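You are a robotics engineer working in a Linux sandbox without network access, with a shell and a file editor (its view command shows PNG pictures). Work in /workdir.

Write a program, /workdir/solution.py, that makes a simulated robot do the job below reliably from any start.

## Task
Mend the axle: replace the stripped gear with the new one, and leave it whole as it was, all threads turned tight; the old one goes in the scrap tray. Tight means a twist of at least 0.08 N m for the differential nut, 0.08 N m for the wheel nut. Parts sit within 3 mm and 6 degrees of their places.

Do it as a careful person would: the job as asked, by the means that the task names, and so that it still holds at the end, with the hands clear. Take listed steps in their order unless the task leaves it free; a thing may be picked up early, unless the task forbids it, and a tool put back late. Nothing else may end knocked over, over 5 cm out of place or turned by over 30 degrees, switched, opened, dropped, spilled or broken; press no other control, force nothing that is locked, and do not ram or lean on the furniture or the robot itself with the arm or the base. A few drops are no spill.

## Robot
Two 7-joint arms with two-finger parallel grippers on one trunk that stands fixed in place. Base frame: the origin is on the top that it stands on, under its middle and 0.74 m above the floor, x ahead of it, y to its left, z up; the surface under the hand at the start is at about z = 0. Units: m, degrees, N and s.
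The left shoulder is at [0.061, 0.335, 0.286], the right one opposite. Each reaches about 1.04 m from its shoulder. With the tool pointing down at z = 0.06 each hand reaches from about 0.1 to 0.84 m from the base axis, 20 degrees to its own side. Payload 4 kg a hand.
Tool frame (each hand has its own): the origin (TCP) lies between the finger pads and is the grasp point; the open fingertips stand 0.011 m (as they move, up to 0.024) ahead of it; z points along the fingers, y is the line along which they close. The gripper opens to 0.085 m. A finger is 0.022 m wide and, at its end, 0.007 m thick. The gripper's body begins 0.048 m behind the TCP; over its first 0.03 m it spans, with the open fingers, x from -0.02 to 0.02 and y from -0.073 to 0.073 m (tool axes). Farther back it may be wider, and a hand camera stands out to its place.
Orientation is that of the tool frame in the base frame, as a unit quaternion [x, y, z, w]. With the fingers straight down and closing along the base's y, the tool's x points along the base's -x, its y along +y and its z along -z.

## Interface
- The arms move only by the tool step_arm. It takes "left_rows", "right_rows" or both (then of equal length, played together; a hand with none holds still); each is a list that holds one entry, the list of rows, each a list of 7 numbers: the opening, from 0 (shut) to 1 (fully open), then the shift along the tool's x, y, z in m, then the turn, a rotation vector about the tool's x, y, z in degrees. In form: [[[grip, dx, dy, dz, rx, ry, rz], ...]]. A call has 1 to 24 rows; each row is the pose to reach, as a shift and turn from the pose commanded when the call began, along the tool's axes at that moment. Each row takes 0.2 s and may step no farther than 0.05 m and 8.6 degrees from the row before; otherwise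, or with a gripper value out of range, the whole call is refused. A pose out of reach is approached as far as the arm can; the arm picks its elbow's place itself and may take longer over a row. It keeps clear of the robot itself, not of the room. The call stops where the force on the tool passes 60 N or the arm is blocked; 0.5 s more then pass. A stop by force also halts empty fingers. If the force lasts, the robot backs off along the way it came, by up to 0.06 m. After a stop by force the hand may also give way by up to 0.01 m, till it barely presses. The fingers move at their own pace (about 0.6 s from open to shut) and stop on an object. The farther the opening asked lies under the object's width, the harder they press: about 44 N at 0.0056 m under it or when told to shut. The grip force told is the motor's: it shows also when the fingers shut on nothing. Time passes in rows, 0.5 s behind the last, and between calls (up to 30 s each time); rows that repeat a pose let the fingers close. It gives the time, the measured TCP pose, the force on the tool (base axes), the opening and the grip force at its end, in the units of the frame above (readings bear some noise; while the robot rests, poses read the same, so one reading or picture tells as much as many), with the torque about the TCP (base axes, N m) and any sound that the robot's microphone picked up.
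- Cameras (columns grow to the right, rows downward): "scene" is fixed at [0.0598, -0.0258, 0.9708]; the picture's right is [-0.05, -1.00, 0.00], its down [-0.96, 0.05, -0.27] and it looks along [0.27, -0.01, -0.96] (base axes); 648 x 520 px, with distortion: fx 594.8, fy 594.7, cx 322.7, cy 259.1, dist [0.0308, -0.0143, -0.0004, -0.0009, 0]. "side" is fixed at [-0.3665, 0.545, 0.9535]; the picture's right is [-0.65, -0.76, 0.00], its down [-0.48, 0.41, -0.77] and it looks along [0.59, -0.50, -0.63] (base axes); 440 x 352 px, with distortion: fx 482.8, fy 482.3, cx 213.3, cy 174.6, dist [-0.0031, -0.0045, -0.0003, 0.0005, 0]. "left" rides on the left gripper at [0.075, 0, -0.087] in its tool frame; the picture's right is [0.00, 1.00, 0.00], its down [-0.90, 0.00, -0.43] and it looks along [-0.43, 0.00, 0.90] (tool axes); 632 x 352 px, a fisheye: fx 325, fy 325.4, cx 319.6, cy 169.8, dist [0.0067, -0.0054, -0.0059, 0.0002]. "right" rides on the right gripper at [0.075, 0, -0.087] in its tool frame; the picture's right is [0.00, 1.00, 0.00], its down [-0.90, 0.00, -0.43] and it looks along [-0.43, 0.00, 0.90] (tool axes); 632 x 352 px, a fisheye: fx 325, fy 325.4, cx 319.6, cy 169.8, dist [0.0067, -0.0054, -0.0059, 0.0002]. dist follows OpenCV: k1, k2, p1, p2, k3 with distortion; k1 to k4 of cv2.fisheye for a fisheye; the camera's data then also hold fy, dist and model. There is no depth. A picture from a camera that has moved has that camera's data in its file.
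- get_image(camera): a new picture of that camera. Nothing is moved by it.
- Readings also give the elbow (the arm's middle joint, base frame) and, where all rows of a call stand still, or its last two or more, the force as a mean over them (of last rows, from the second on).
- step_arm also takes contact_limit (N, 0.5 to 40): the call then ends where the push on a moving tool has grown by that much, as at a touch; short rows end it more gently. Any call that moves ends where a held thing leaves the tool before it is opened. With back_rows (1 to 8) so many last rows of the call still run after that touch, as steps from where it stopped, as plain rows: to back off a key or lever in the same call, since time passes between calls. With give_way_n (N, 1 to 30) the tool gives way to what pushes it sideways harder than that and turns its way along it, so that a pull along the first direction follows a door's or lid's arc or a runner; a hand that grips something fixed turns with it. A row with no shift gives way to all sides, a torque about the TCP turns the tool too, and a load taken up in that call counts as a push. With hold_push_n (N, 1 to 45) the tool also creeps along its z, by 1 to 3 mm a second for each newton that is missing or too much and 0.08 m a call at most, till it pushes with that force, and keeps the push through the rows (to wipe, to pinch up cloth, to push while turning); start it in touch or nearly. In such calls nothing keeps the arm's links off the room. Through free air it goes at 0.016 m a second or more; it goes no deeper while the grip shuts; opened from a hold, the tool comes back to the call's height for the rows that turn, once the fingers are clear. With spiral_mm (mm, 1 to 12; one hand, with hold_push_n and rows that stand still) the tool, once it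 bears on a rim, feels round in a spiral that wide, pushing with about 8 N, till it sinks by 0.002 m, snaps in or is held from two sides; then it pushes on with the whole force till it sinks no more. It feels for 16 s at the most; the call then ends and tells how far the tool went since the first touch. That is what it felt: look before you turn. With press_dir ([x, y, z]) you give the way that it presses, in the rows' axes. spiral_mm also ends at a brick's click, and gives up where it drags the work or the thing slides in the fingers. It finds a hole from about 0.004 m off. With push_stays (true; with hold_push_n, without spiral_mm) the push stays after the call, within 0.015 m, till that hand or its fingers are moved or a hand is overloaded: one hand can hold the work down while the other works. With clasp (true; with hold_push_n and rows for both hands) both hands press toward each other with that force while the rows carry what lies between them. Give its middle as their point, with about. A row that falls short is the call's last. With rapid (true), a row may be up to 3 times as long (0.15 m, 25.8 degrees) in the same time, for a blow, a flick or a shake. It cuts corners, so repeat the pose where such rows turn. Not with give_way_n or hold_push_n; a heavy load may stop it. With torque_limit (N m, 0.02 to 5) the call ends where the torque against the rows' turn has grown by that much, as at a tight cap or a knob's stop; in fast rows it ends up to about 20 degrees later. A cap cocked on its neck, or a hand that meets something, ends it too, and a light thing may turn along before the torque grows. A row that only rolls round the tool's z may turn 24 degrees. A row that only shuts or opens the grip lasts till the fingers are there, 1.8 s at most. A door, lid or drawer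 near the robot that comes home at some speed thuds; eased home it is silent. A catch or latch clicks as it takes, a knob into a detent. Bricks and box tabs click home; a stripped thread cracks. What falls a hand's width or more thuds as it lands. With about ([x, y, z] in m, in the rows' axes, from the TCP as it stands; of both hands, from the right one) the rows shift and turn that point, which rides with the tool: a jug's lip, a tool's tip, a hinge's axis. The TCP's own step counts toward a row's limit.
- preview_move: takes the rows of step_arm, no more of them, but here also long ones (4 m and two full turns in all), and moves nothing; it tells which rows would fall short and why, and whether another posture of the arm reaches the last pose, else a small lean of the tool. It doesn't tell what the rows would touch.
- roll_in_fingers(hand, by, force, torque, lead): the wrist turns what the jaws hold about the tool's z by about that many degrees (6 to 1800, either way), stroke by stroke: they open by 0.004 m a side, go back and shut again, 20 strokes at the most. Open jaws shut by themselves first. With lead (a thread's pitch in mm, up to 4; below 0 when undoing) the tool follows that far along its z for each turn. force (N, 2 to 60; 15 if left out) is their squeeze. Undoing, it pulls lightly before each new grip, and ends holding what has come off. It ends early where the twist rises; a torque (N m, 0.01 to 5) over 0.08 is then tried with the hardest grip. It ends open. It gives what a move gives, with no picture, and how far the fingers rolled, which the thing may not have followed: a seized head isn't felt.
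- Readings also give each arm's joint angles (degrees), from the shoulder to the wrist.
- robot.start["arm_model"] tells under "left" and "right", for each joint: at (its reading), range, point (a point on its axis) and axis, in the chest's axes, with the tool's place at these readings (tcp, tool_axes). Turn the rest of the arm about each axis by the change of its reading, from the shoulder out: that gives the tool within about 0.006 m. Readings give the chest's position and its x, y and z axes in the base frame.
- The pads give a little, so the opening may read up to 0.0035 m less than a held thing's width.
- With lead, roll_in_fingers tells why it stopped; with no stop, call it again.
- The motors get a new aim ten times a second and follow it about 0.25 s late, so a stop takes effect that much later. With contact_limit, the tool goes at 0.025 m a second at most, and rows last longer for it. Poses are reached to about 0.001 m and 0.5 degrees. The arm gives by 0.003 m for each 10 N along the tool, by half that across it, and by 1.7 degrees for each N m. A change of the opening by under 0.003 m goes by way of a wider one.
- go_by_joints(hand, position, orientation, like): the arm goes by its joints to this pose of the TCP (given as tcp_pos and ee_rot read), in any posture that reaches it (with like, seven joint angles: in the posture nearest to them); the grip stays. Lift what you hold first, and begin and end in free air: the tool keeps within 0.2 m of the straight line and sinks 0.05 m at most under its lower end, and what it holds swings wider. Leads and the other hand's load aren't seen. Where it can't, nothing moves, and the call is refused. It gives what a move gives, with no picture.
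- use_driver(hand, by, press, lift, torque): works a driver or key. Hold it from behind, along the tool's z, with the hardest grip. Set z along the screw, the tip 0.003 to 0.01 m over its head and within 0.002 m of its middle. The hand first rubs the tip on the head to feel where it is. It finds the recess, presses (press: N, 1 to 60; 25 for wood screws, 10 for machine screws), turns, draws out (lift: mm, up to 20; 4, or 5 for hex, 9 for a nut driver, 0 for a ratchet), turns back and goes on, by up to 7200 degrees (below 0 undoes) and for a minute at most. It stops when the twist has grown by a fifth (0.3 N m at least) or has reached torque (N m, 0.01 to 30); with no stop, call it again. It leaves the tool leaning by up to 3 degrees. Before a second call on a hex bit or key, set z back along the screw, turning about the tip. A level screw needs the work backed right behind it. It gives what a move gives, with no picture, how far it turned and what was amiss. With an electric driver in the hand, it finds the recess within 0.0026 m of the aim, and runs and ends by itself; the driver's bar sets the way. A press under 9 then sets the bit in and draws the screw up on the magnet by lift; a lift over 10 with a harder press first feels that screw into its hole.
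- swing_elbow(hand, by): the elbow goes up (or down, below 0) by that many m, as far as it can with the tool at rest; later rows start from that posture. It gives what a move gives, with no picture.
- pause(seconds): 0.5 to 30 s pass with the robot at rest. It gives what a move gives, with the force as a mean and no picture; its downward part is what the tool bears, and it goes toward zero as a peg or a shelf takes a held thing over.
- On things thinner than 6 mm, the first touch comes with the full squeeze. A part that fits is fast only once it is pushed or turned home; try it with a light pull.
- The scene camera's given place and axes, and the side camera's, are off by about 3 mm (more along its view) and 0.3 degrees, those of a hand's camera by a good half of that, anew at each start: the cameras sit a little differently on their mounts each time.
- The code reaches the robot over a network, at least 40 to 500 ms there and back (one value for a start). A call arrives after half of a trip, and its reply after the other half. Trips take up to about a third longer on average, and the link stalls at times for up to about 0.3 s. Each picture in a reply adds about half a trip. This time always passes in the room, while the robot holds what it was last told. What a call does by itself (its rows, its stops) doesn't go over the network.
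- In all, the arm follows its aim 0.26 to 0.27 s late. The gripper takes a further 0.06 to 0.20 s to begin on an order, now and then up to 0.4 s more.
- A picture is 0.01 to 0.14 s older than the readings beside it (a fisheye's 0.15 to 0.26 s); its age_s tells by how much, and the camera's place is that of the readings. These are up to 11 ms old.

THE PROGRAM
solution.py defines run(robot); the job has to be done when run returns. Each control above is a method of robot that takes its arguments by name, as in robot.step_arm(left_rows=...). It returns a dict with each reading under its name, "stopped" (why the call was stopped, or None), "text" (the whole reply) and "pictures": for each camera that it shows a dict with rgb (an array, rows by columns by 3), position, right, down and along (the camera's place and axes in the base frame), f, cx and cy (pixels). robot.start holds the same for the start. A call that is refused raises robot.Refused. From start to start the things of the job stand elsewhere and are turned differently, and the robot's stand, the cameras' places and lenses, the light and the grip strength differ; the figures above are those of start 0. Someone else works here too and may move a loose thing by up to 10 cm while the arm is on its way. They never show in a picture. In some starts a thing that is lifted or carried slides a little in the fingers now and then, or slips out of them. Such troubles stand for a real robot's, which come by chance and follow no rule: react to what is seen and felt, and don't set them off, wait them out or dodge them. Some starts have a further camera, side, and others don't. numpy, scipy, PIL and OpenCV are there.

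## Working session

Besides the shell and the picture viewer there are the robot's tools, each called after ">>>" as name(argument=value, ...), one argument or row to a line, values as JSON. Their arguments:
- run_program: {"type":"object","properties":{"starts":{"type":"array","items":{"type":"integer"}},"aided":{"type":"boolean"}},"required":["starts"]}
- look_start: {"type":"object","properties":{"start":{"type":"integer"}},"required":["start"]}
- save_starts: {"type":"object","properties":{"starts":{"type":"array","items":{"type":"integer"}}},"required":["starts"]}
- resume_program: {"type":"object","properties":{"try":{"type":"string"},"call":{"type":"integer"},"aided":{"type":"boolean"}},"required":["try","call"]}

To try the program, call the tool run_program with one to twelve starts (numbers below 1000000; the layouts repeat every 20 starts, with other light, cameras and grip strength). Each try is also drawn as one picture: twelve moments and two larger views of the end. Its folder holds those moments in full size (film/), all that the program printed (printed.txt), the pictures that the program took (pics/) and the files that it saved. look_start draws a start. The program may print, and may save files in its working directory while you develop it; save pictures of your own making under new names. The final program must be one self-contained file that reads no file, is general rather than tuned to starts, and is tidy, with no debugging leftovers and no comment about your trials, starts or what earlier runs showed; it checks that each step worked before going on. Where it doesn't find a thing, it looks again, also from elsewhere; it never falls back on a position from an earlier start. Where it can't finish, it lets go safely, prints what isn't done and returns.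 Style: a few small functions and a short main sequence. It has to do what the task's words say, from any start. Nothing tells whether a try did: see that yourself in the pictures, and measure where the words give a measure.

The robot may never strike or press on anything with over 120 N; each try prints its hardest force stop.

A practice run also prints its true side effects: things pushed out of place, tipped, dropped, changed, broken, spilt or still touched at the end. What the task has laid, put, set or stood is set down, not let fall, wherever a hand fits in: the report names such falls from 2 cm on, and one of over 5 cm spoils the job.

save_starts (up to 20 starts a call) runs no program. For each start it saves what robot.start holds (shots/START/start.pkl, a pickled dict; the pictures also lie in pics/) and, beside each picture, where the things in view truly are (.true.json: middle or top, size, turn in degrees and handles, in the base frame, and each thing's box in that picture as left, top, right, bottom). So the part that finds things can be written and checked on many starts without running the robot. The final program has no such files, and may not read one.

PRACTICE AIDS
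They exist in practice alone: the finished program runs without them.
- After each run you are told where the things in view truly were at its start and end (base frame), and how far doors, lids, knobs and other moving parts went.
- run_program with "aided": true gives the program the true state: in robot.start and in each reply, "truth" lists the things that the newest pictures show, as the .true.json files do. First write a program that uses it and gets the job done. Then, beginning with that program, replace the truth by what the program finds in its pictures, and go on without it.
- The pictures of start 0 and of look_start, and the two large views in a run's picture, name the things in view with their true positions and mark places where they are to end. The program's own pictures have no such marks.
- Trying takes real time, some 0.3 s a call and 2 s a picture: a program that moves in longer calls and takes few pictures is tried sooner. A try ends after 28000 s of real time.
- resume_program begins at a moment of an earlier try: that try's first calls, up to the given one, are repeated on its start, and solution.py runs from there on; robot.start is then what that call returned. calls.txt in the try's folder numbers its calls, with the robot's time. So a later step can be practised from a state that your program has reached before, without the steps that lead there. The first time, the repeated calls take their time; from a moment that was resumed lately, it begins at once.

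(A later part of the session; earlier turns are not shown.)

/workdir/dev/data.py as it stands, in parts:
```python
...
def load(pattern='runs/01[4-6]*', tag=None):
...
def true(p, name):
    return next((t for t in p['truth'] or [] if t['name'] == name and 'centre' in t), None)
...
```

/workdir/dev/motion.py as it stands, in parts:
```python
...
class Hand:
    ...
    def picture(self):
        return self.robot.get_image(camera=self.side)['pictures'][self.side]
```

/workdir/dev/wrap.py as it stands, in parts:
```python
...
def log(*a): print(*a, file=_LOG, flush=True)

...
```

```bash
cd /workdir/dev; cat > v0.py <<'EOF'
import numpy as np, cv2
from scipy.spatial.transform import Rotation as Rot
from scipy.optimize import least_squares
UP = np.array([0, 0, 1.0])

class View:
    def __init__(self, picture, mount=np.zeros(6)):
        self.picture, self.rgb = picture, picture['rgb']
        self.mount(mount)
        smooth = cv2.GaussianBlur(np.log(self.rgb.astype(np.float32) + 14), (0, 0), 0.8)
        self.slopes = [cv2.Sobel(smooth, -1, *order, ksize=1) / 2 for order in ((1, 0), (0, 1))]

    def mount(self, error):
        axes = np.array([self.picture[key] for key in ('right', 'down', 'along')])
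        self.eye = self.picture['position'] + error[:3] @ axes
        self.axes = Rot.from_rotvec(error[3:]).as_matrix() @ axes

    def project(self, points):
        p = self.picture
        x, y, z = np.moveaxis((points - self.eye) @ self.axes.T, -1, 0)
        r = np.hypot(x, y) + 1e-12
        angle = np.arctan2(r, z)
        scale = angle * np.polyval([*p['dist'][3::-1], 1], angle ** 2) / r
        return np.stack([p['cx'] + p['f'] * x * scale, p['cy'] + p['fy'] * y * scale], -1).astype(np.float32)

def sample(image, pixels):
    return cv2.remap(image, pixels, None, cv2.INTER_LINEAR)

def circle(r, h, n=48):
    a = np.linspace(0, 2 * np.pi, n, endpoint=False)
    out = np.stack([np.cos(a), np.sin(a), 0 * a], 1)
    return out * r + UP * h, np.cross(UP, out), out

def contrast(view, points, tangents, shifts):
    base = view.project(points)
    t = view.project(points + tangents * 0.001) - base
    t /= np.linalg.norm(t, axis=-1, keepdims=True) + 1e-9
    px = view.project(points[None] + shifts[:, None])
    g = sample(view.slopes[0], px) * t[:, 1:] - sample(view.slopes[1], px) * t[:, :1]
    return np.linalg.norm(g, axis=-1)

def fit(view, points, tangents, span=0.004, moves=np.eye(3)[:2]):
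    best = np.zeros(3)
    for s in (span, span / 6, span / 36):
        g = np.linspace(-s, s, 13)
        shifts = best + np.stack(np.meshgrid(*[g] * len(moves)), -1).reshape(-1, len(moves)) @ moves
        score = np.sqrt(contrast(view, points, tangents, shifts)).mean(1)
        best = shifts[score.argmax()]
    return best, score.max()
EOF
cat > t1.py <<'EOF'
from data import *; from v0 import *
np.set_printoptions(suppress=True, precision=2, linewidth=200)
runs = {}
for p in load(tag='calib'): runs.setdefault(p['run'], []).append(p)
mounts = {}
for run, ps in runs.items():
    c = np.array([*true(ps[0], 'foam wheel')['centre'][:2], 0.108])
    views = [View(p['pic']) for p in ps]; px = []; rs = []
    for v in views:
        res = []
        for r in np.arange(0.019, 0.023, 0.0001):
            P, T, _ = circle(r, 0, 96); s, sc = fit(v, P + c, T, 0.005); res.append((sc, r, s))
        sc, r, s = max(res, key=lambda x: x[0]); rs.append(r); px.append(v.project(c + s))
    def resid(x):
        out = []
        for v, q in zip(views, px):
            v.mount(x[:6]); out += list((v.project(np.array([*x[6:], 0.108])).astype(float) - q) / 0.2)
        return np.r_[out, x[:3] / 0.0012, x[3:6] / 0.0025]
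    sol = least_squares(resid, np.r_[np.zeros(6), c[:2]], diff_step=None, jac=lambda x: np.array([(resid(x + d) - resid(x - d)) / 2e-4 for d in np.eye(8) * 1e-4]).T)
    mounts[run] = sol.x[:6]
    print(run, 'r', np.array(rs) * 1e3, 'axle err', (sol.x[6:] - c[:2]) * 1e3, 't', sol.x[:3] * 1e3, 'w', np.degrees(sol.x[3:6]), 'res', np.abs(sol.fun[:8]).max().round(1))
pickle.dump(mounts, open('/tmp/mounts.pkl', 'wb'))
EOF
time python3 t1.py
```

```text
014_start3 r [21.1 21.1 21.1 21.1] axle err [-0.29 -0.33] t [ 0.56 -0.26  1.4 ] w [ 0.15 -0.08 -0.02] res 0.7
015_start1 r [21.1 21.  21.  21. ] axle err [0.18 0.61] t [ 0.81  0.28 -0.16] w [0.05 0.18 0.1 ] res 2.9
015_start2 r [21.4 21.3 21.2 21.2] axle err [-0.66  0.33] t [-1.82 -0.48  1.53] w [ 0.15 -0.11 -0.1 ] res 1.4
015_start4 r [21.1 21.  20.9 21. ] axle err [-0.05 -0.49] t [-1.3  -1.02  1.58] w [ 0.17 -0.12 -0.07] res 2.4
015_start9 r [21.3 21.1 21.  21.3] axle err [-0.59 -0.79] t [ 0.51 -0.71  0.72] w [ 0.05 -0.03  0.  ] res 0.7
016_start10 r [20.9 20.8 20.7 20.9] axle err [ 0.05 -0.03] t [-0.51 -1.26 -0.32] w [-0.09 -0.18 -0.1 ] res 0.8
016_start11 r [21.3 21.3 21.3 21.3] axle err [ 0.26 -0.03] t [-0.79 -0.37  1.66] w [ 0.18 -0.05 -0.04] res 0.7
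016_start12 r [21.4 21.4 21.4 21.3] axle err [0.32 0.31] t [-0.6  -0.38  2.76] w [0.31 0.12 0.05] res 1.6
016_start13 r [21.  20.9 20.9 21. ] axle err [ 0.5  -0.32] t [-0.47 -0.46 -0.26] w [-0.03 -0.17 -0.09] res 1.3
016_start14 r [21.  20.8 20.8 21. ] axle err [-0.38  0.49] t [ 1.1   0.39 -0.24] w [-0.02 -0.17 -0.06] res 1.2
016_start15 r [21.3 21.4 21.4 21.2] axle err [0.3  0.39] t [ 0.56 -2.63  1.86] w [ 0.09 -0.05 -0.03] res 1.7
016_start16 r [21.2 21.2 21.2 21.2] axle err [-0.13 -0.38] t [ 0.26 -1.52  0.89] w [0.02 0.17 0.09] res 1.0
016_start17 r [21.1 20.8 20.8 21.1] axle err [0.07 0.59] t [ 0.07  0.58 -0.59] w [-0.03 -0.15 -0.07] res 1.2
016_start5 r [21.1 21.1 21.2 21.1] axle err [ 0.7 -0.2] t [1.57 0.91 0.75] w [ 0.12 -0.16 -0.04] res 1.3
016_start6 r [21.  21.  21.  21.1] axle err [-0.25  0.57] t [1.24 0.74 0.06] w [ 0.04 -0.11 -0.03] res 0.7
016_start7 r [21.2 21.2 21.2 21.2] axle err [-0.26 -0.54] t [-0.96 -0.23  1.92] w [ 0.2  -0.08 -0.06] res 1.1
016_start8 r [20.9 20.8 20.8 20.9] axle err [-0.14  0.33] t [0.53 2.04 0.45] w [0.14 0.05 0.03] res 0.8
real	0m37.878s
user	0m36.844s
sys	0m0.843s
```

```bash
cd /workdir; ls; ls dev runs; wc -l dev/*; cat dev/motion.py dev/parts.py
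```

```text
dev
pics
runs
shots
solution.py
start0
dev:
base.py
brief.sh
data.py
job.py
kin.py
mont.py
motion.py
moves.py
parts.py
t1.py
tight.py
v0.py
vision_truth.py
wrap.py

runs:
002_start0
003_start0
004_start0
005_start0
006_start0
007_start0
008_start0
009_start0
010_start0
011_start15
011_start3
011_start5
011_start6
012_start3
013_start3
014_start3
015_start1
015_start2
015_start4
015_start9
016_start10
016_start11
016_start12
016_start13
016_start14
016_start15
016_start16
016_start17
016_start5
016_start6
016_start7
016_start8
017_start17
017_start7
   95 dev/base.py
    3 dev/brief.sh
   20 dev/data.py
  289 dev/job.py
   14 dev/kin.py
   19 dev/mont.py
  139 dev/motion.py
   15 dev/moves.py
   26 dev/parts.py
   22 dev/t1.py
   10 dev/tight.py
   49 dev/v0.py
   32 dev/vision_truth.py
   46 dev/wrap.py
  779 total
import numpy as np
import cv2
from scipy.spatial.transform import Rotation as Rot

UP = np.array([0.0, 0.0, 1.0])
FULL_GAP = 0.085
SHOULDER = {'left': np.array([0.061, 0.335, 0.286]), 'right': np.array([0.061, -0.335, 0.286])}
WRIST_TO_TCP = 0.31


class Dropped(Exception):
    """The held part has left the fingers."""


class Stuck(Exception):
    """A step could not be done."""


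def wrap(angle):
    return (angle + 180.0) % 360.0 - 180.0


def down(yaw=180.0, pitch=0.0):
    """Fingers down. At yaw 180 the camera is on the far side; pitch swings the fingers toward the camera's side."""
    return Rot.from_euler('ZY', [yaw, 180.0 + pitch], degrees=True)


def yaw_of(rot):
    closing = rot.apply([0, 1, 0])
    return np.degrees(np.arctan2(-closing[0], closing[1]))


def tip_length(gap):
    """How far the fingertips stand ahead of the TCP at this opening."""
    return float(np.interp(gap, [0.02, 0.04, 0.05, 0.06, 0.073, 0.085], [0.0244, 0.0226, 0.0210, 0.0188, 0.0152, 0.011]))


class Hand:
    """One arm: keeps track of the pose last commanded and turns goals into rows."""

    def __init__(self, robot, side):
        self.robot, self.side = robot, side
        self.load = None
        self.read(robot.start)
        self.aim_gap = self.gap
        self.sync()

    def read(self, reply):
        self.reply, self.stopped = reply, reply['stopped']
        self.pos = np.array(reply[self.side + '_tcp_pos'])
        self.rot = Rot.from_quat(reply[self.side + '_ee_rot'])
        self.force = np.array(reply[self.side + '_force'])
        self.twist = reply[self.side + '_moment'][2]
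        self.gap = reply[self.side + '_finger_gap']
        self.joints = reply[self.side + '_joint angles']

    def sync(self):
        self.aim_pos, self.aim_rot = self.pos, self.rot

    def play(self, rows, **limits):
        """Run rows of (gap, shift, turn), given in tool axes from the commanded pose."""
        listed = [[float(np.clip(gap / FULL_GAP, 0, 1)), *map(float, shift), *map(float, turn)] for gap, shift, turn in rows]
        self.read(self.robot.step_arm(**{self.side + '_rows': [listed]}, **limits))
        self.aim_gap, shift, turn = rows[-1]
        start, way = self.aim_pos, self.aim_rot.apply(shift)
        self.aim_pos, self.aim_rot = start + way, self.aim_rot * Rot.from_rotvec(turn, degrees=True)
        if self.stopped and "row's line" in self.stopped and np.linalg.norm(turn) < 3:
            self.aim_pos = start + way * ((self.pos - start) @ way) / max(way @ way, 1e-12)
        elif self.stopped or np.linalg.norm(self.pos - self.aim_pos) > 0.012:
            self.sync()
        elif 'hold_push_n' in limits:
            self.aim_pos[2] = self.pos[2] - 0.0003 * self.force[2]
        elif np.linalg.norm(self.force) < 2.0:
            gain = 0.3 if np.linalg.norm(self.pos - self.aim_pos) < 0.003 else 0.7
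            self.aim_pos = self.aim_pos + gain * (self.pos - self.aim_pos)
            self.aim_rot = Rot.from_rotvec(gain * (self.rot * self.aim_rot.inv()).as_rotvec()) * self.aim_rot
        if self.load and self.gap < self.load.width - 0.005 and self.gap < self.aim_gap + 0.002:
            self.load = None
            raise Dropped()

    def free_yaw(self, pos):
        """The yaw at which the last joint is in the middle of its range."""
        dx, dy, _ = pos - SHOULDER[self.side]
        return np.degrees(np.arctan2(dy, dx)) + 180.0

    def winding(self):
        """How far the tool is turned from free_yaw, counted through the last joint."""
        joint = self.joints[6] * (-1 if self.side == 'left' else 1)
        return joint + wrap(yaw_of(self.aim_rot) - self.free_yaw(self.aim_pos) - joint)

    def roll_rows(self, angle, gap, shift=(0, 0, 0), start=(0, 0, 0), pace=24.0):
        n = max(1, int(np.ceil(abs(angle) / pace)))
        return [(gap, np.add(start, np.multiply(shift, k / n)), (0, 0, angle * k / n)) for k in range(1, n + 1)]

    def go(self, pos=None, rot=None, gap=None, step=0.04, **limits):
        """Move in a straight line; a large change of yaw is rolled first, the way that the wrist allows."""
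        pos = self.aim_pos if pos is None else np.asarray(pos, float)
        rot = self.aim_rot if rot is None else rot
        gap = self.aim_gap if gap is None else gap
        turn = wrap(yaw_of(rot) - yaw_of(self.aim_rot))
        if abs(turn) > 50:
            wanted = wrap(yaw_of(rot) - self.free_yaw(pos)) + self.free_yaw(pos) - self.free_yaw(self.aim_pos)
            turn += 360 * np.round((wanted - self.winding() - turn) / 360)
            if self.aim_rot.apply(UP)[2] > -0.999:
                self.go(rot=down(yaw_of(self.aim_rot)))
            self.play(self.roll_rows(-turn, self.aim_gap))
        for _ in range(3):
            shift = self.aim_rot.inv().apply(pos - self.aim_pos)
            turn = (self.aim_rot.inv() * rot).as_rotvec(degrees=True)
            n = int(max(1, np.ceil(np.linalg.norm(shift) / step), np.ceil(np.linalg.norm(turn) / 8)))
            count = min(24, n + (np.linalg.norm(shift) > 0.05 and not limits))
            self.play([(gap, shift * min(k, n) / n, turn * min(k, n) / n) for k in range(1, count + 1)], **limits)
            if n <= 24 or self.stopped:
                return

    def reach(self, pos, rot=None, gap=None, within=0.0008, step=0.04):
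        """Go to a pose in free air and correct till the readings are close to it."""
        rot = self.aim_rot if rot is None else rot
        for _ in range(5):
            self.go(pos, rot, gap, step)
            if self.stopped or np.all(np.abs(self.pos - pos) < within):
                break
        if np.linalg.norm(self.pos - pos) > 0.006:
            raise Stuck(f'the {self.side} hand did not get to {np.round(pos, 3)}')

    def set_gap(self, gap):
        self.play([(gap, (0, 0, 0), (0, 0, 0))])

    def repose(self, pos, rot):
        """Go by the joints into the plain posture, with the elbow straight up."""
        sign = -1 if self.side == 'left' else 1
        free = self.free_yaw(np.asarray(pos))
        like = [sign * (free - 180), 10, 0, 90, 0, 80, sign * wrap(yaw_of(rot) - free)]
        self.read(self.robot.go_by_joints(hand=self.side, position=[float(v) for v in pos], orientation=rot.as_quat().tolist(),
                                          like=[float(v) for v in like]))
        self.sync()

    def picture(self):
        return self.robot.get_image(camera=self.side)['pictures'][self.side]


class Part:
    """A round part: width where it is gripped, height, height of its underside on the axle, and thread pitch."""

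    def __init__(self, name, width, height, seat, tip, lead=0.0):
        self.name, self.width, self.height, self.seat, self.lead = name, width, height, seat, lead
        self.hold = tip + tip_length(width)
        self.squeeze = width - 0.008
        self.open = min(width + 0.018, 0.078)


OLD_GEAR = Part('stripped gear', 0.0493, 0.008, 0.052, 0.0008)
NEW_GEAR = Part('new gear', 0.0493, 0.008, 0.052, 0.0012)
HUB = Part('differential hub', 0.0218, 0.016, 0.060, 0.006)
BEARING = Part('thrust bearing', 0.018, 0.006, 0.076, 0.0018)
SPRING = Part('differential spring', 0.0153, 0.011, 0.082, 0.002)
DIFF_NUT = Part('differential nut', 0.0196, 0.009, 0.094, 0.002, lead=0.00125)
WHEEL = Part('foam wheel', 0.0539, 0.044, 0.064, 0.014)
WHEEL_NUT = Part('wheel nut', 0.0196, 0.012, 0.1087, 0.0025, lead=0.0008)
STACK = [HUB, BEARING, SPRING, DIFF_NUT, WHEEL, WHEEL_NUT]

MAT_Z, TRAY_Z, BLOCK_Z, SHAFT_TOP = 0.002, 0.006, 0.015, 0.118
TRAVEL_Z = 0.168
THREAD_TURN = 2160.0
STROKE = 312.0
```

```bash
cd /workdir; cat dev/job.py dev/vision_truth.py dev/wrap.py
```

```text
REST = {'left': [0.30, 0.38, 0.33], 'right': [0.30, -0.32, 0.42]}
SURVEY = [0.28, 0.08, 0.30]


class Bench:
    """The two hands and what is known about the things on the mat."""

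    def __init__(self, robot):
        self.hands = {side: Hand(robot, side) for side in ('left', 'right')}
        self.hand = self.hands['left']
        self.axle = self.tray = None
        self.places = {}

    def hand_for(self, xy):
        """The hand that reaches this place; the other one gets out of the way."""
        hand = self.hands['left' if reaches('left', xy) else 'right']
        if hand is not self.hand:
            self.hand.go([*self.hand.aim_pos[:2], 0.24])
            self.hand.repose(REST[self.hand.side], down())
            hand.repose([*(self.axle + [0.06, 0]), 0.26], down())
            self.hand = hand
        return hand


def reaches(side, xy):
    return np.linalg.norm(xy[:2] - SHOULDER[side][:2]) > 0.262


def travel(hand, xy, yaw=180.0, gap=None):
    """Up to a height that clears the axle, then across."""
    if hand.pos[2] < TRAVEL_Z - 0.02:
        hand.go([*hand.aim_pos[:2], TRAVEL_Z])
    hand.go([*xy[:2], TRAVEL_Z], down(yaw), gap)


def survey(bench):
    left, right = bench.hands['left'], bench.hands['right']
    right.repose(REST['right'], down())
    left.repose(SURVEY, down(180, 15))
    view = look(left, 'survey')
    bench.axle = find(view, WHEEL)[:2]
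    bench.places[NEW_GEAR] = find(view, NEW_GEAR)
    bench.tray = find_tray(view)


def calibrate(hand, place, top):
    free = hand.free_yaw(np.array([*place[:2], 0]))
    for turn, height in ((90, 0.13), (90, 0.055), (-90, 0.055), (-90, 0.13)):
        hand.go([*place[:2], top + height], down(free + turn), 0.078)
        look(hand, 'calib')


def free_spot(bench, part):
    """The nearest place on the mat behind the axle with room for the fingers."""
    spots = [bench.axle + [dx, dy] for dx in (0.095, 0.145) for dy in np.arange(-0.25, 0.25, 0.005)]
    centre, yaw = bench.tray
    along = Rot.from_euler('z', -yaw, degrees=True)

    def room(spot):
        beside_tray = np.maximum(np.abs(along.apply([*(spot - centre), 0])[:2]) - [0.055, 0.045], 0)
        gaps = [np.linalg.norm(beside_tray)] + [np.linalg.norm(spot - at[:2]) - other.width / 2 - 0.015 * (other.width > 0.03)
                                                for other, at in bench.places.items()]
        return min(gaps) - part.width / 2 - 0.015 * (part.width > 0.03)

    spots = [s for s in spots if reaches('left', s + [0, 0.01]) and room(s) > 0.028]
    if not spots:
        raise Stuck(f'no free place for the {part.name}')
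    return min(spots, key=lambda s: np.linalg.norm(s - bench.axle))


def grip(hand, part, place):
    """From above the part, go down around it and close."""
    goal = place + UP * part.hold
    hand.reach(goal + UP * (part.height + 0.003 - part.hold + tip_length(part.open)), gap=part.open)
    hand.go(goal, step=0.005, contact_limit=8)
    if hand.stopped:
        return False
    hand.reach(goal)
    hand.set_gap(part.squeeze)
    if abs(hand.gap - part.width) > 0.003:
        hand.set_gap(part.open)
        return False
    hand.load = part
    return True


def let_go(hand):
    part, hand.load = hand.load, None
    hand.set_gap(part.open)


def lift_off(hand, part):
    hand.go([*hand.aim_pos[:2], hand.aim_pos[2] + 0.004], step=0.002, contact_limit=12)
    if hand.stopped:
        return False
    hand.go([*hand.aim_pos[:2], TRAVEL_Z], step=0.012)
    return True


def regrip(bench, hand, nut, z, winding):
    """Open, roll to this winding of the wrist and close on the nut, whose underside is at z."""
    shift = hand.aim_rot.inv().apply([*bench.axle, z + nut.hold] - hand.aim_pos)
    hand.load = None
    rows = [(hand.aim_gap, shift * UP, (0, 0, 0)), (nut.open, shift * UP, (0, 0, 0)), (nut.open, shift, (0, 0, 0))]
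    rows += hand.roll_rows(hand.winding() - winding, nut.open, start=shift)
    hand.play(rows + rows[-1:])


def turn(hand, nut, angle, squeeze, pull=0.0, pace=24.0, **limits):
    """Close on the nut and roll it along its thread; returns the angle that the hand went."""
    before = hand.winding()
    rows = [(squeeze, (0, 0, 0), (0, 0, 0))] + hand.roll_rows(angle, squeeze, (0, 0, nut.lead * angle / 360), pace=pace)
    if pull:
        rows += [(squeeze, rows[-1][1] - UP * pull, rows[-1][2])] * 3
    hand.play(rows, **limits)
    if abs(hand.gap - nut.width) > 0.004:
        raise Stuck(f'the fingers missed the {nut.name}')
    return before - hand.winding()


def unscrew(bench, hand, nut):
    z = nut.seat
    for stroke in range(12):
        if stroke:
            regrip(bench, hand, nut, z, -STROKE / 2)
        turn(hand, nut, -STROKE, nut.squeeze, pull=0.003)
        z += nut.lead * STROKE / 360
        if hand.force[2] > -2.5:
            hand.load = nut
            if lift_off(hand, nut):
                return
    raise Stuck(f'the {nut.name} did not come off')


def take_off(bench, part):
    hand = bench.hand_for(bench.axle)
    place = np.array([*bench.axle, part.seat])
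    travel(hand, place, hand.free_yaw(place) - STROKE / 2 if part.lead else 180.0, part.open)
    look(hand, 'axle ' + part.name)
    if not grip(hand, part, place):
        raise Stuck(f'could not grip the {part.name}')
    if part.lead:
        unscrew(bench, hand, part)
    elif not lift_off(hand, part):
        raise Stuck(f'the {part.name} did not come off')


def set_down(hand, place):
    part = hand.load
    goal = place + UP * part.hold
    hand.go(goal + UP * 0.014)
    hand.go(goal - UP * 0.005, step=0.002, contact_limit=3)
    let_go(hand)
    hand.go(hand.aim_pos + UP * max(0.045, part.height + 0.01))
    return find(look(hand, 'set ' + part.name), part)


def park(bench, part):
    spot = np.array([*free_spot(bench, part), MAT_Z])
    travel(bench.hand, spot)
    held_offset(look(bench.hand, 'held ' + part.name), part)
    bench.places[part] = set_down(bench.hand, spot)


def scrap(bench):
    hand = bench.hand
    for _ in range(3):
        centre, yaw = bench.tray
        travel(hand, centre, 180 + (yaw + 180) % 180 - 90)
        view = look(hand, 'tray')
        held_offset(view, OLD_GEAR)
        bench.tray = find_tray(view)
        if np.linalg.norm(bench.tray[0] - centre) < 0.005:
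            break
    set_down(hand, np.array([*bench.tray[0], TRAY_Z]))


def pick_up(bench, part):
    for _ in range(5):
        place = bench.places[part]
        hand = bench.hand_for(place)
        travel(hand, place, gap=part.open)
        seen = bench.places[part] = find(look(hand, 'far ' + part.name), part)
        if np.linalg.norm(seen - place) > 0.015:
            continue
        hand.go(seen + UP * (part.height + 0.05))
        bench.places[part] = find(look(hand, 'near ' + part.name), part)
        if np.linalg.norm(bench.places[part] - seen) < 0.006 and grip(hand, part, bench.places[part]):
            del bench.places[part]
            hand.go(hand.aim_pos + UP * 0.02, step=0.01)
            return
    raise Stuck(f'could not pick up the {part.name}')


def over_shaft(bench, hand, part, yaw):
    travel(hand, bench.axle, yaw)
    offset = hand.rot.apply(held_offset(look(hand, 'held ' + part.name), part))
    start = np.array([*bench.axle, SHAFT_TOP + 0.006 + part.hold]) - offset
    hand.reach(start, down(yaw), within=0.0006)
    return start, part.hold - offset[2]


def slide_down(hand, xy, z):
    """Lower the held part along the shaft till it bears with the TCP at about z; feel for the hole where it catches."""
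    for _ in range(5):
        hand.go([*xy, z - 0.004], step=0.003, contact_limit=4)
        if hand.pos[2] < z + 0.003:
            return True
        hand.play([(hand.aim_gap, (0, 0, 0), (0, 0, 0))] * 2, hold_push_n=8, spiral_mm=3)
        if hand.pos[2] < z + 0.003:
            return True
        xy = hand.pos[:2]
    return False


def put_on(bench, part):
    hand = bench.hand
    start, hold = over_shaft(bench, hand, part, 180.0)
    if not slide_down(hand, start[:2], part.seat + hold):
        raise Stuck(f'the {part.name} did not go on')
    let_go(hand)
    hand.go([*bench.axle, TRAVEL_Z], step=0.02)
    look(hand, 'on ' + part.name)


def screw_on(bench, nut):
    hand = bench.hand
    z = nut.seat + nut.lead * THREAD_TURN / 360
    start, hold = over_shaft(bench, hand, nut, hand.free_yaw(np.array([*bench.axle, 0])) + STROKE / 2)
    if not slide_down(hand, start[:2], z + hold):
        raise Stuck(f'the {nut.name} did not go on')
    done = turn(hand, nut, STROKE, nut.squeeze, hold_push_n=3)
    hand.go(hand.aim_pos + UP * 0.004, step=0.002)
    if hand.force[2] > -2.5:
        raise Stuck(f'the {nut.name} did not catch')
    for _ in range(14):
        regrip(bench, hand, nut, max(nut.seat, z - nut.lead * done / 360), STROKE / 2)
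        left = THREAD_TURN - 70 - done
        if left > 24:
            done += turn(hand, nut, min(left, STROKE), nut.width - 0.004, torque_limit=0.08)
        else:
            done += turn(hand, nut, 130, nut.width - 0.004, pace=6, torque_limit=0.06)
        log('        done', round(done))
        if hand.stopped and tighten(bench, hand, nut):
            break
    else:
        raise Stuck(f'the {nut.name} did not get tight')
    hand.set_gap(nut.open)
    hand.go([*bench.axle, TRAVEL_Z], step=0.02)
    look(hand, 'on ' + nut.name)


def tighten(bench, hand, nut):
    twists = []
    for _ in range(14):
        step = 0 if twists and twists[-1] > 0.15 else 4
        hand.play([(nut.squeeze, (0, 0, 0), (0, 0, step))] * 3)
        twists.append(hand.twist)
        if len(twists) > 2 and np.mean(twists[-3:]) > 0.15:
            return True
    return np.mean(twists[-6:]) > 0.11


def run(robot):
    bench = Bench(robot)
    try:
        survey(bench)
        calibrate(bench.hand, bench.axle, 0.108)
        for part in reversed(STACK):
            take_off(bench, part)
            park(bench, part)
        take_off(bench, OLD_GEAR)
        scrap(bench)
        for part in [NEW_GEAR] + STACK:
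            pick_up(bench, part)
            (screw_on if part.lead else put_on)(bench, part)
        bench.hand.go(SURVEY, down(180, 15))
        look(bench.hand, 'end')
        print('done')
    except (Stuck, Dropped) as why:
        print('not done:', repr(why))
        log('NOT DONE', repr(why))
        look(bench.hand, 'failed')
        bench.hand.go([*bench.hand.aim_pos[:2], 0.25])
        look(bench.hand, 'failed')
        bench.hand.repose(SURVEY, down(180, 15))
        look(bench.hand, 'failed')


def _true(robot, name):
    return next((t for t in robot.truth or [] if t['name'] == name and 'centre' in t), None)

def look(hand, tag=''):
    _TAG[0] = tag
    hand.picture()
    for t in hand.robot.truth or []:
        if 'centre' in t and (any(t['name'] == p.name for p in STACK + [OLD_GEAR, NEW_GEAR]) or t['name'] == 'scrap tray'):
            key = (tuple(t['centre']), round(t['tilt'] / 2))
            if _SEEN.get(t['name']) != key:
                _SEEN[t['name']] = key
                log('        T', t['name'], t['centre'], 'yaw', t['yaw'], 'tilt', t['tilt'], t['foot_top_z'])
    return hand
_SEEN = {}

def find(view, part):
    t = _true(view.robot, part.name)
    return None if t is None else np.array([*t['centre'][:2], t['foot_top_z'][0]])

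def find_tray(view):
    t = _true(view.robot, 'scrap tray')
    return None if t is None else (np.array(t['centre'][:2]), t['yaw'])

def held_offset(view, part):
    t = _true(view.robot, part.name)
    if t is None:
        log('        held part not in truth'); return np.zeros(3)
    off = view.rot.inv().apply(np.array(t['centre']) - UP * part.height / 2 + UP * part.hold - view.pos)
    log('        HELD', part.name, np.round(off * 1e3, 1), 'tilt', t['tilt'])
    return off


# ---------------- development wrapper ----------------
import pickle as _pk, time as _time, sys as _sys
np.set_printoptions(suppress=True, precision=4, linewidth=220)
_LOG = open('log.txt', 'w')
def log(*a): print(*a, file=_LOG, flush=True)

class _Spy:
    def __init__(s, robot):
        s._r, s.start, s.Refused, s.n, s.truth, s.last = robot, robot.start, robot.Refused, 0, robot.start.get('truth'), robot.start
    def __getattr__(s, name):
        f = getattr(s._r, name)
        def call(**kw):
            fr = _sys._getframe(1); who = []
            while fr and fr.f_code.co_name not in ('run', '_run'):
                who.append(fr.f_code.co_name); fr = fr.f_back
            who = '/'.join(w for w in reversed(who) if w not in ('play', 'call', '<listcomp>', '<genexpr>', '<lambda>'))
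            try:
                r = f(**kw)
            except s.Refused as e:
                log('   REFUSED', who, name, e); raise
            s.n += name != 'preview_move'
            if name == 'preview_move':
                log('   preview', who, r['text'][:300]); return r
            if name == 'get_image':
                cam = kw['camera']; s.truth = r.get('truth')
                _pk.dump({'pic': r['pictures'][cam], 'truth': s.truth, 'who': who, 'cam': cam, 'tag': _TAG[0], 'r': {k: v for k, v in s.last.items() if k not in ('pictures', 'truth', 'arm_model')}}, open(f'p{s.n:03d}.pkl', 'wb'))
                log(f'{s.n:3d} t{s.last["clock"]:.0f} {who} PIC {cam} {_TAG[0]}')
                return r
            s.last = r
            k = kw.get('hand') or ('left' if 'left_rows' in kw else 'right' if 'right_rows' in kw else 'left')
            R = Rot.from_quat(r[k + '_ee_rot']); x = R.apply([-1, 0, 0]); a = R.apply([0, 0, 1])
            ex = [l for l in r['text'].split('\n') if l and not l.startswith(('left_', 'right_', 'left joints', 'right joints', 'chest', 'clock', 'stopped in'))]
            st = (r['stopped'] or '').replace('stopped in ', '').replace('the commanded pose', 'cmd')
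            st = st.replace("the force on the tool changed by as much as was asked; cmd now lies on the row's line, as far along as the tool got", 'TOUCH').replace('; cmd is now the measured one', '')
            log(f"{s.n:3d} t{r['clock']:.0f} {who} {k[0].upper()} {np.round(np.array(r[k + '_tcp_pos']) * 1e3, 1)} yaw{np.degrees(np.arctan2(x[1], x[0])):.0f} tl{np.round(np.degrees(a[:2]), 1)} F{r[k + '_force']} Mz{r[k + '_moment'][2]} g{r[k + '_finger_gap'] * 1e3:.1f}/{r[k + '_gripper_force']:.0f} J{[int(v) for v in r[k + '_joint angles']]} ey{r[k + '_elbow'][1]:.2f}", st, ex or '')
            return r
        return call

_TAG = ['']
_run = run
def run(robot):
    t = _time.time()
    _run(_Spy(robot))
    log('wall', round(_time.time() - t), 'began', round(t) % 100000)
```

```bash
cd /workdir; cat dev/v0.py dev/t1.py dev/data.py dev/brief.sh dev/moves.py dev/tight.py
```

```text
import numpy as np, cv2
from scipy.spatial.transform import Rotation as Rot
from scipy.optimize import least_squares
UP = np.array([0, 0, 1.0])

class View:
    def __init__(self, picture, mount=np.zeros(6)):
        self.picture, self.rgb = picture, picture['rgb']
        self.mount(mount)
        smooth = cv2.GaussianBlur(np.log(self.rgb.astype(np.float32) + 14), (0, 0), 0.8)
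        self.slopes = [cv2.Sobel(smooth, -1, *order, ksize=1) / 2 for order in ((1, 0), (0, 1))]

    def mount(self, error):
        axes = np.array([self.picture[key] for key in ('right', 'down', 'along')])
        self.eye = self.picture['position'] + error[:3] @ axes
        self.axes = Rot.from_rotvec(error[3:]).as_matrix() @ axes

    def project(self, points):
        p = self.picture
        x, y, z = np.moveaxis((points - self.eye) @ self.axes.T, -1, 0)
        r = np.hypot(x, y) + 1e-12
        angle = np.arctan2(r, z)
        scale = angle * np.polyval([*p['dist'][3::-1], 1], angle ** 2) / r
        return np.stack([p['cx'] + p['f'] * x * scale, p['cy'] + p['fy'] * y * scale], -1).astype(np.float32)

def sample(image, pixels):
    return cv2.remap(image, pixels, None, cv2.INTER_LINEAR)

def circle(r, h, n=48):
    a = np.linspace(0, 2 * np.pi, n, endpoint=False)
    out = np.stack([np.cos(a), np.sin(a), 0 * a], 1)
    return out * r + UP * h, np.cross(UP, out), out

def contrast(view, points, tangents, shifts):
    base = view.project(points)
    t = view.project(points + tangents * 0.001) - base
    t /= np.linalg.norm(t, axis=-1, keepdims=True) + 1e-9
    px = view.project(points[None] + shifts[:, None])
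    g = sample(view.slopes[0], px) * t[:, 1:] - sample(view.slopes[1], px) * t[:, :1]
    return np.linalg.norm(g, axis=-1)

def fit(view, points, tangents, span=0.004, moves=np.eye(3)[:2]):
    best = np.zeros(3)
    for s in (span, span / 6, span / 36):
        g = np.linspace(-s, s, 13)
        shifts = best + np.stack(np.meshgrid(*[g] * len(moves)), -1).reshape(-1, len(moves)) @ moves
        score = np.sqrt(contrast(view, points, tangents, shifts)).mean(1)
        best = shifts[score.argmax()]
    return best, score.max()
from data import *; from v0 import *
np.set_printoptions(suppress=True, precision=2, linewidth=200)
runs = {}
for p in load(tag='calib'): runs.setdefault(p['run'], []).append(p)
mounts = {}
for run, ps in runs.items():
    c = np.array([*true(ps[0], 'foam wheel')['centre'][:2], 0.108])
    views = [View(p['pic']) for p in ps]; px = []; rs = []
    for v in views:
        res = []
        for r in np.arange(0.019, 0.023, 0.0001):
            P, T, _ = circle(r, 0, 96); s, sc = fit(v, P + c, T, 0.005); res.append((sc, r, s))
        sc, r, s = max(res, key=lambda x: x[0]); rs.append(r); px.append(v.project(c + s))
    def resid(x):
        out = []
        for v, q in zip(views, px):
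            v.mount(x[:6]); out += list((v.project(np.array([*x[6:], 0.108])).astype(float) - q) / 0.2)
        return np.r_[out, x[:3] / 0.0012, x[3:6] / 0.0025]
    sol = least_squares(resid, np.r_[np.zeros(6), c[:2]], diff_step=None, jac=lambda x: np.array([(resid(x + d) - resid(x - d)) / 2e-4 for d in np.eye(8) * 1e-4]).T)
    mounts[run] = sol.x[:6]
    print(run, 'r', np.array(rs) * 1e3, 'axle err', (sol.x[6:] - c[:2]) * 1e3, 't', sol.x[:3] * 1e3, 'w', np.degrees(sol.x[3:6]), 'res', np.abs(sol.fun[:8]).max().round(1))
pickle.dump(mounts, open('/tmp/mounts.pkl', 'wb'))
import glob, pickle, numpy as np, cv2, os
def load(pattern='runs/01[4-6]*', tag=None):
    for d in sorted(glob.glob('/workdir/' + pattern)):
        idx = d + '/index.pkl'
        if not os.path.exists(idx):
            pickle.dump([(f, pickle.load(open(f, 'rb'))['tag']) for f in sorted(glob.glob(d + '/p[0-9]*.pkl'))], open(idx, 'wb'))
        for f, t in pickle.load(open(idx, 'rb')):
            if tag is None or (tag(t) if callable(tag) else t.startswith(tag)):
                p = pickle.load(open(f, 'rb')); p['file'] = f; p['run'] = os.path.basename(d); p['id'] = p['run'].split('start')[1] + ':' + os.path.basename(f)[1:-4]
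                yield p
def true(p, name):
    return next((t for t in p['truth'] or [] if t['name'] == name and 'centre' in t), None)
def sheet(ims, cols, out='/tmp/m.png', labels=None):
    ims = [np.ascontiguousarray(i) for i in ims]
    if labels:
        for i, l in zip(ims, labels): cv2.putText(i, str(l), (2, 11), 0, 0.4, (255, 255, 0), 1)
    h = max(i.shape[0] for i in ims); w = max(i.shape[1] for i in ims)
    ims = [cv2.copyMakeBorder(i, 0, h - i.shape[0], 0, w - i.shape[1], 0) for i in ims]
    while len(ims) % cols: ims.append(np.zeros_like(ims[0]))
    cv2.imwrite(out, np.vstack([np.hstack(ims[i:i + cols]) for i in range(0, len(ims), cols)])[:, :, ::-1])
#!/bin/bash
# usage: brief.sh rundir  -> compact log
sed -e 's/ J\[.*\] ey[-0-9.]*//' -e 's/row \([0-9]*\) (\(left\|right\) hand)://' $1/log.txt | cut -c1-${W:-190}
import sys, re, numpy as np
for d in sys.argv[1:]:
    last = {}; prev = ''; print('==', d)
    for l in open(d + '/log.txt'):
        m = re.match(r'\s+T (.*?) \[(.*?)\] yaw (\S+) tilt (\S+) \[(.*?)\]', l)
        if m:
            p = np.array(eval(m[2])); n = m[1]; t = float(m[4])
            if n in last and last[n][2] < 0.03 and p[2] < 0.03 and np.linalg.norm(p - last[n]) > 0.004: print('   moved', n, last[n], p, round(np.linalg.norm(p - last[n]), 3), 'tilt', t, '|', prev[:70].strip())
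            elif t > 3: print('   tilted', n, p, t, '|', prev[:70].strip())
            last[n] = p
        elif 'HELD' in l:
            v = np.array(eval(re.sub(r'(?<=[\d.])\s+(?=[-\d])', ',', re.search(r'\[.*\]', l)[0])))
            if np.abs(v).max() > 2: print('  ', l.strip())
        elif 'NOT DONE' in l or 'REFUSED' in l or 'blocked' in l: print('  ', l.strip()[:200])
        elif re.match(r'\s*\d+ t', l): prev = l
import sys, glob, pickle
for d in sys.argv[1:]:
    out = []; yaw = {}
    for f in sorted(glob.glob(d + '/p*.pkl')):
        p = pickle.load(open(f, 'rb'))
        for t in p['truth'] or []:
            if 'nut' in t['name']:
                if p['tag'] == 'held ' + t['name'] and 'screw' in p['who']: yaw[t['name']] = [t['yaw']]
                elif t['name'] in yaw: yaw[t['name']].append(t['yaw'])
    print(d, {k: (v[0], v[-1], (v[-1] - v[0] + 180) % 360 - 180) for k, v in yaw.items()})
```

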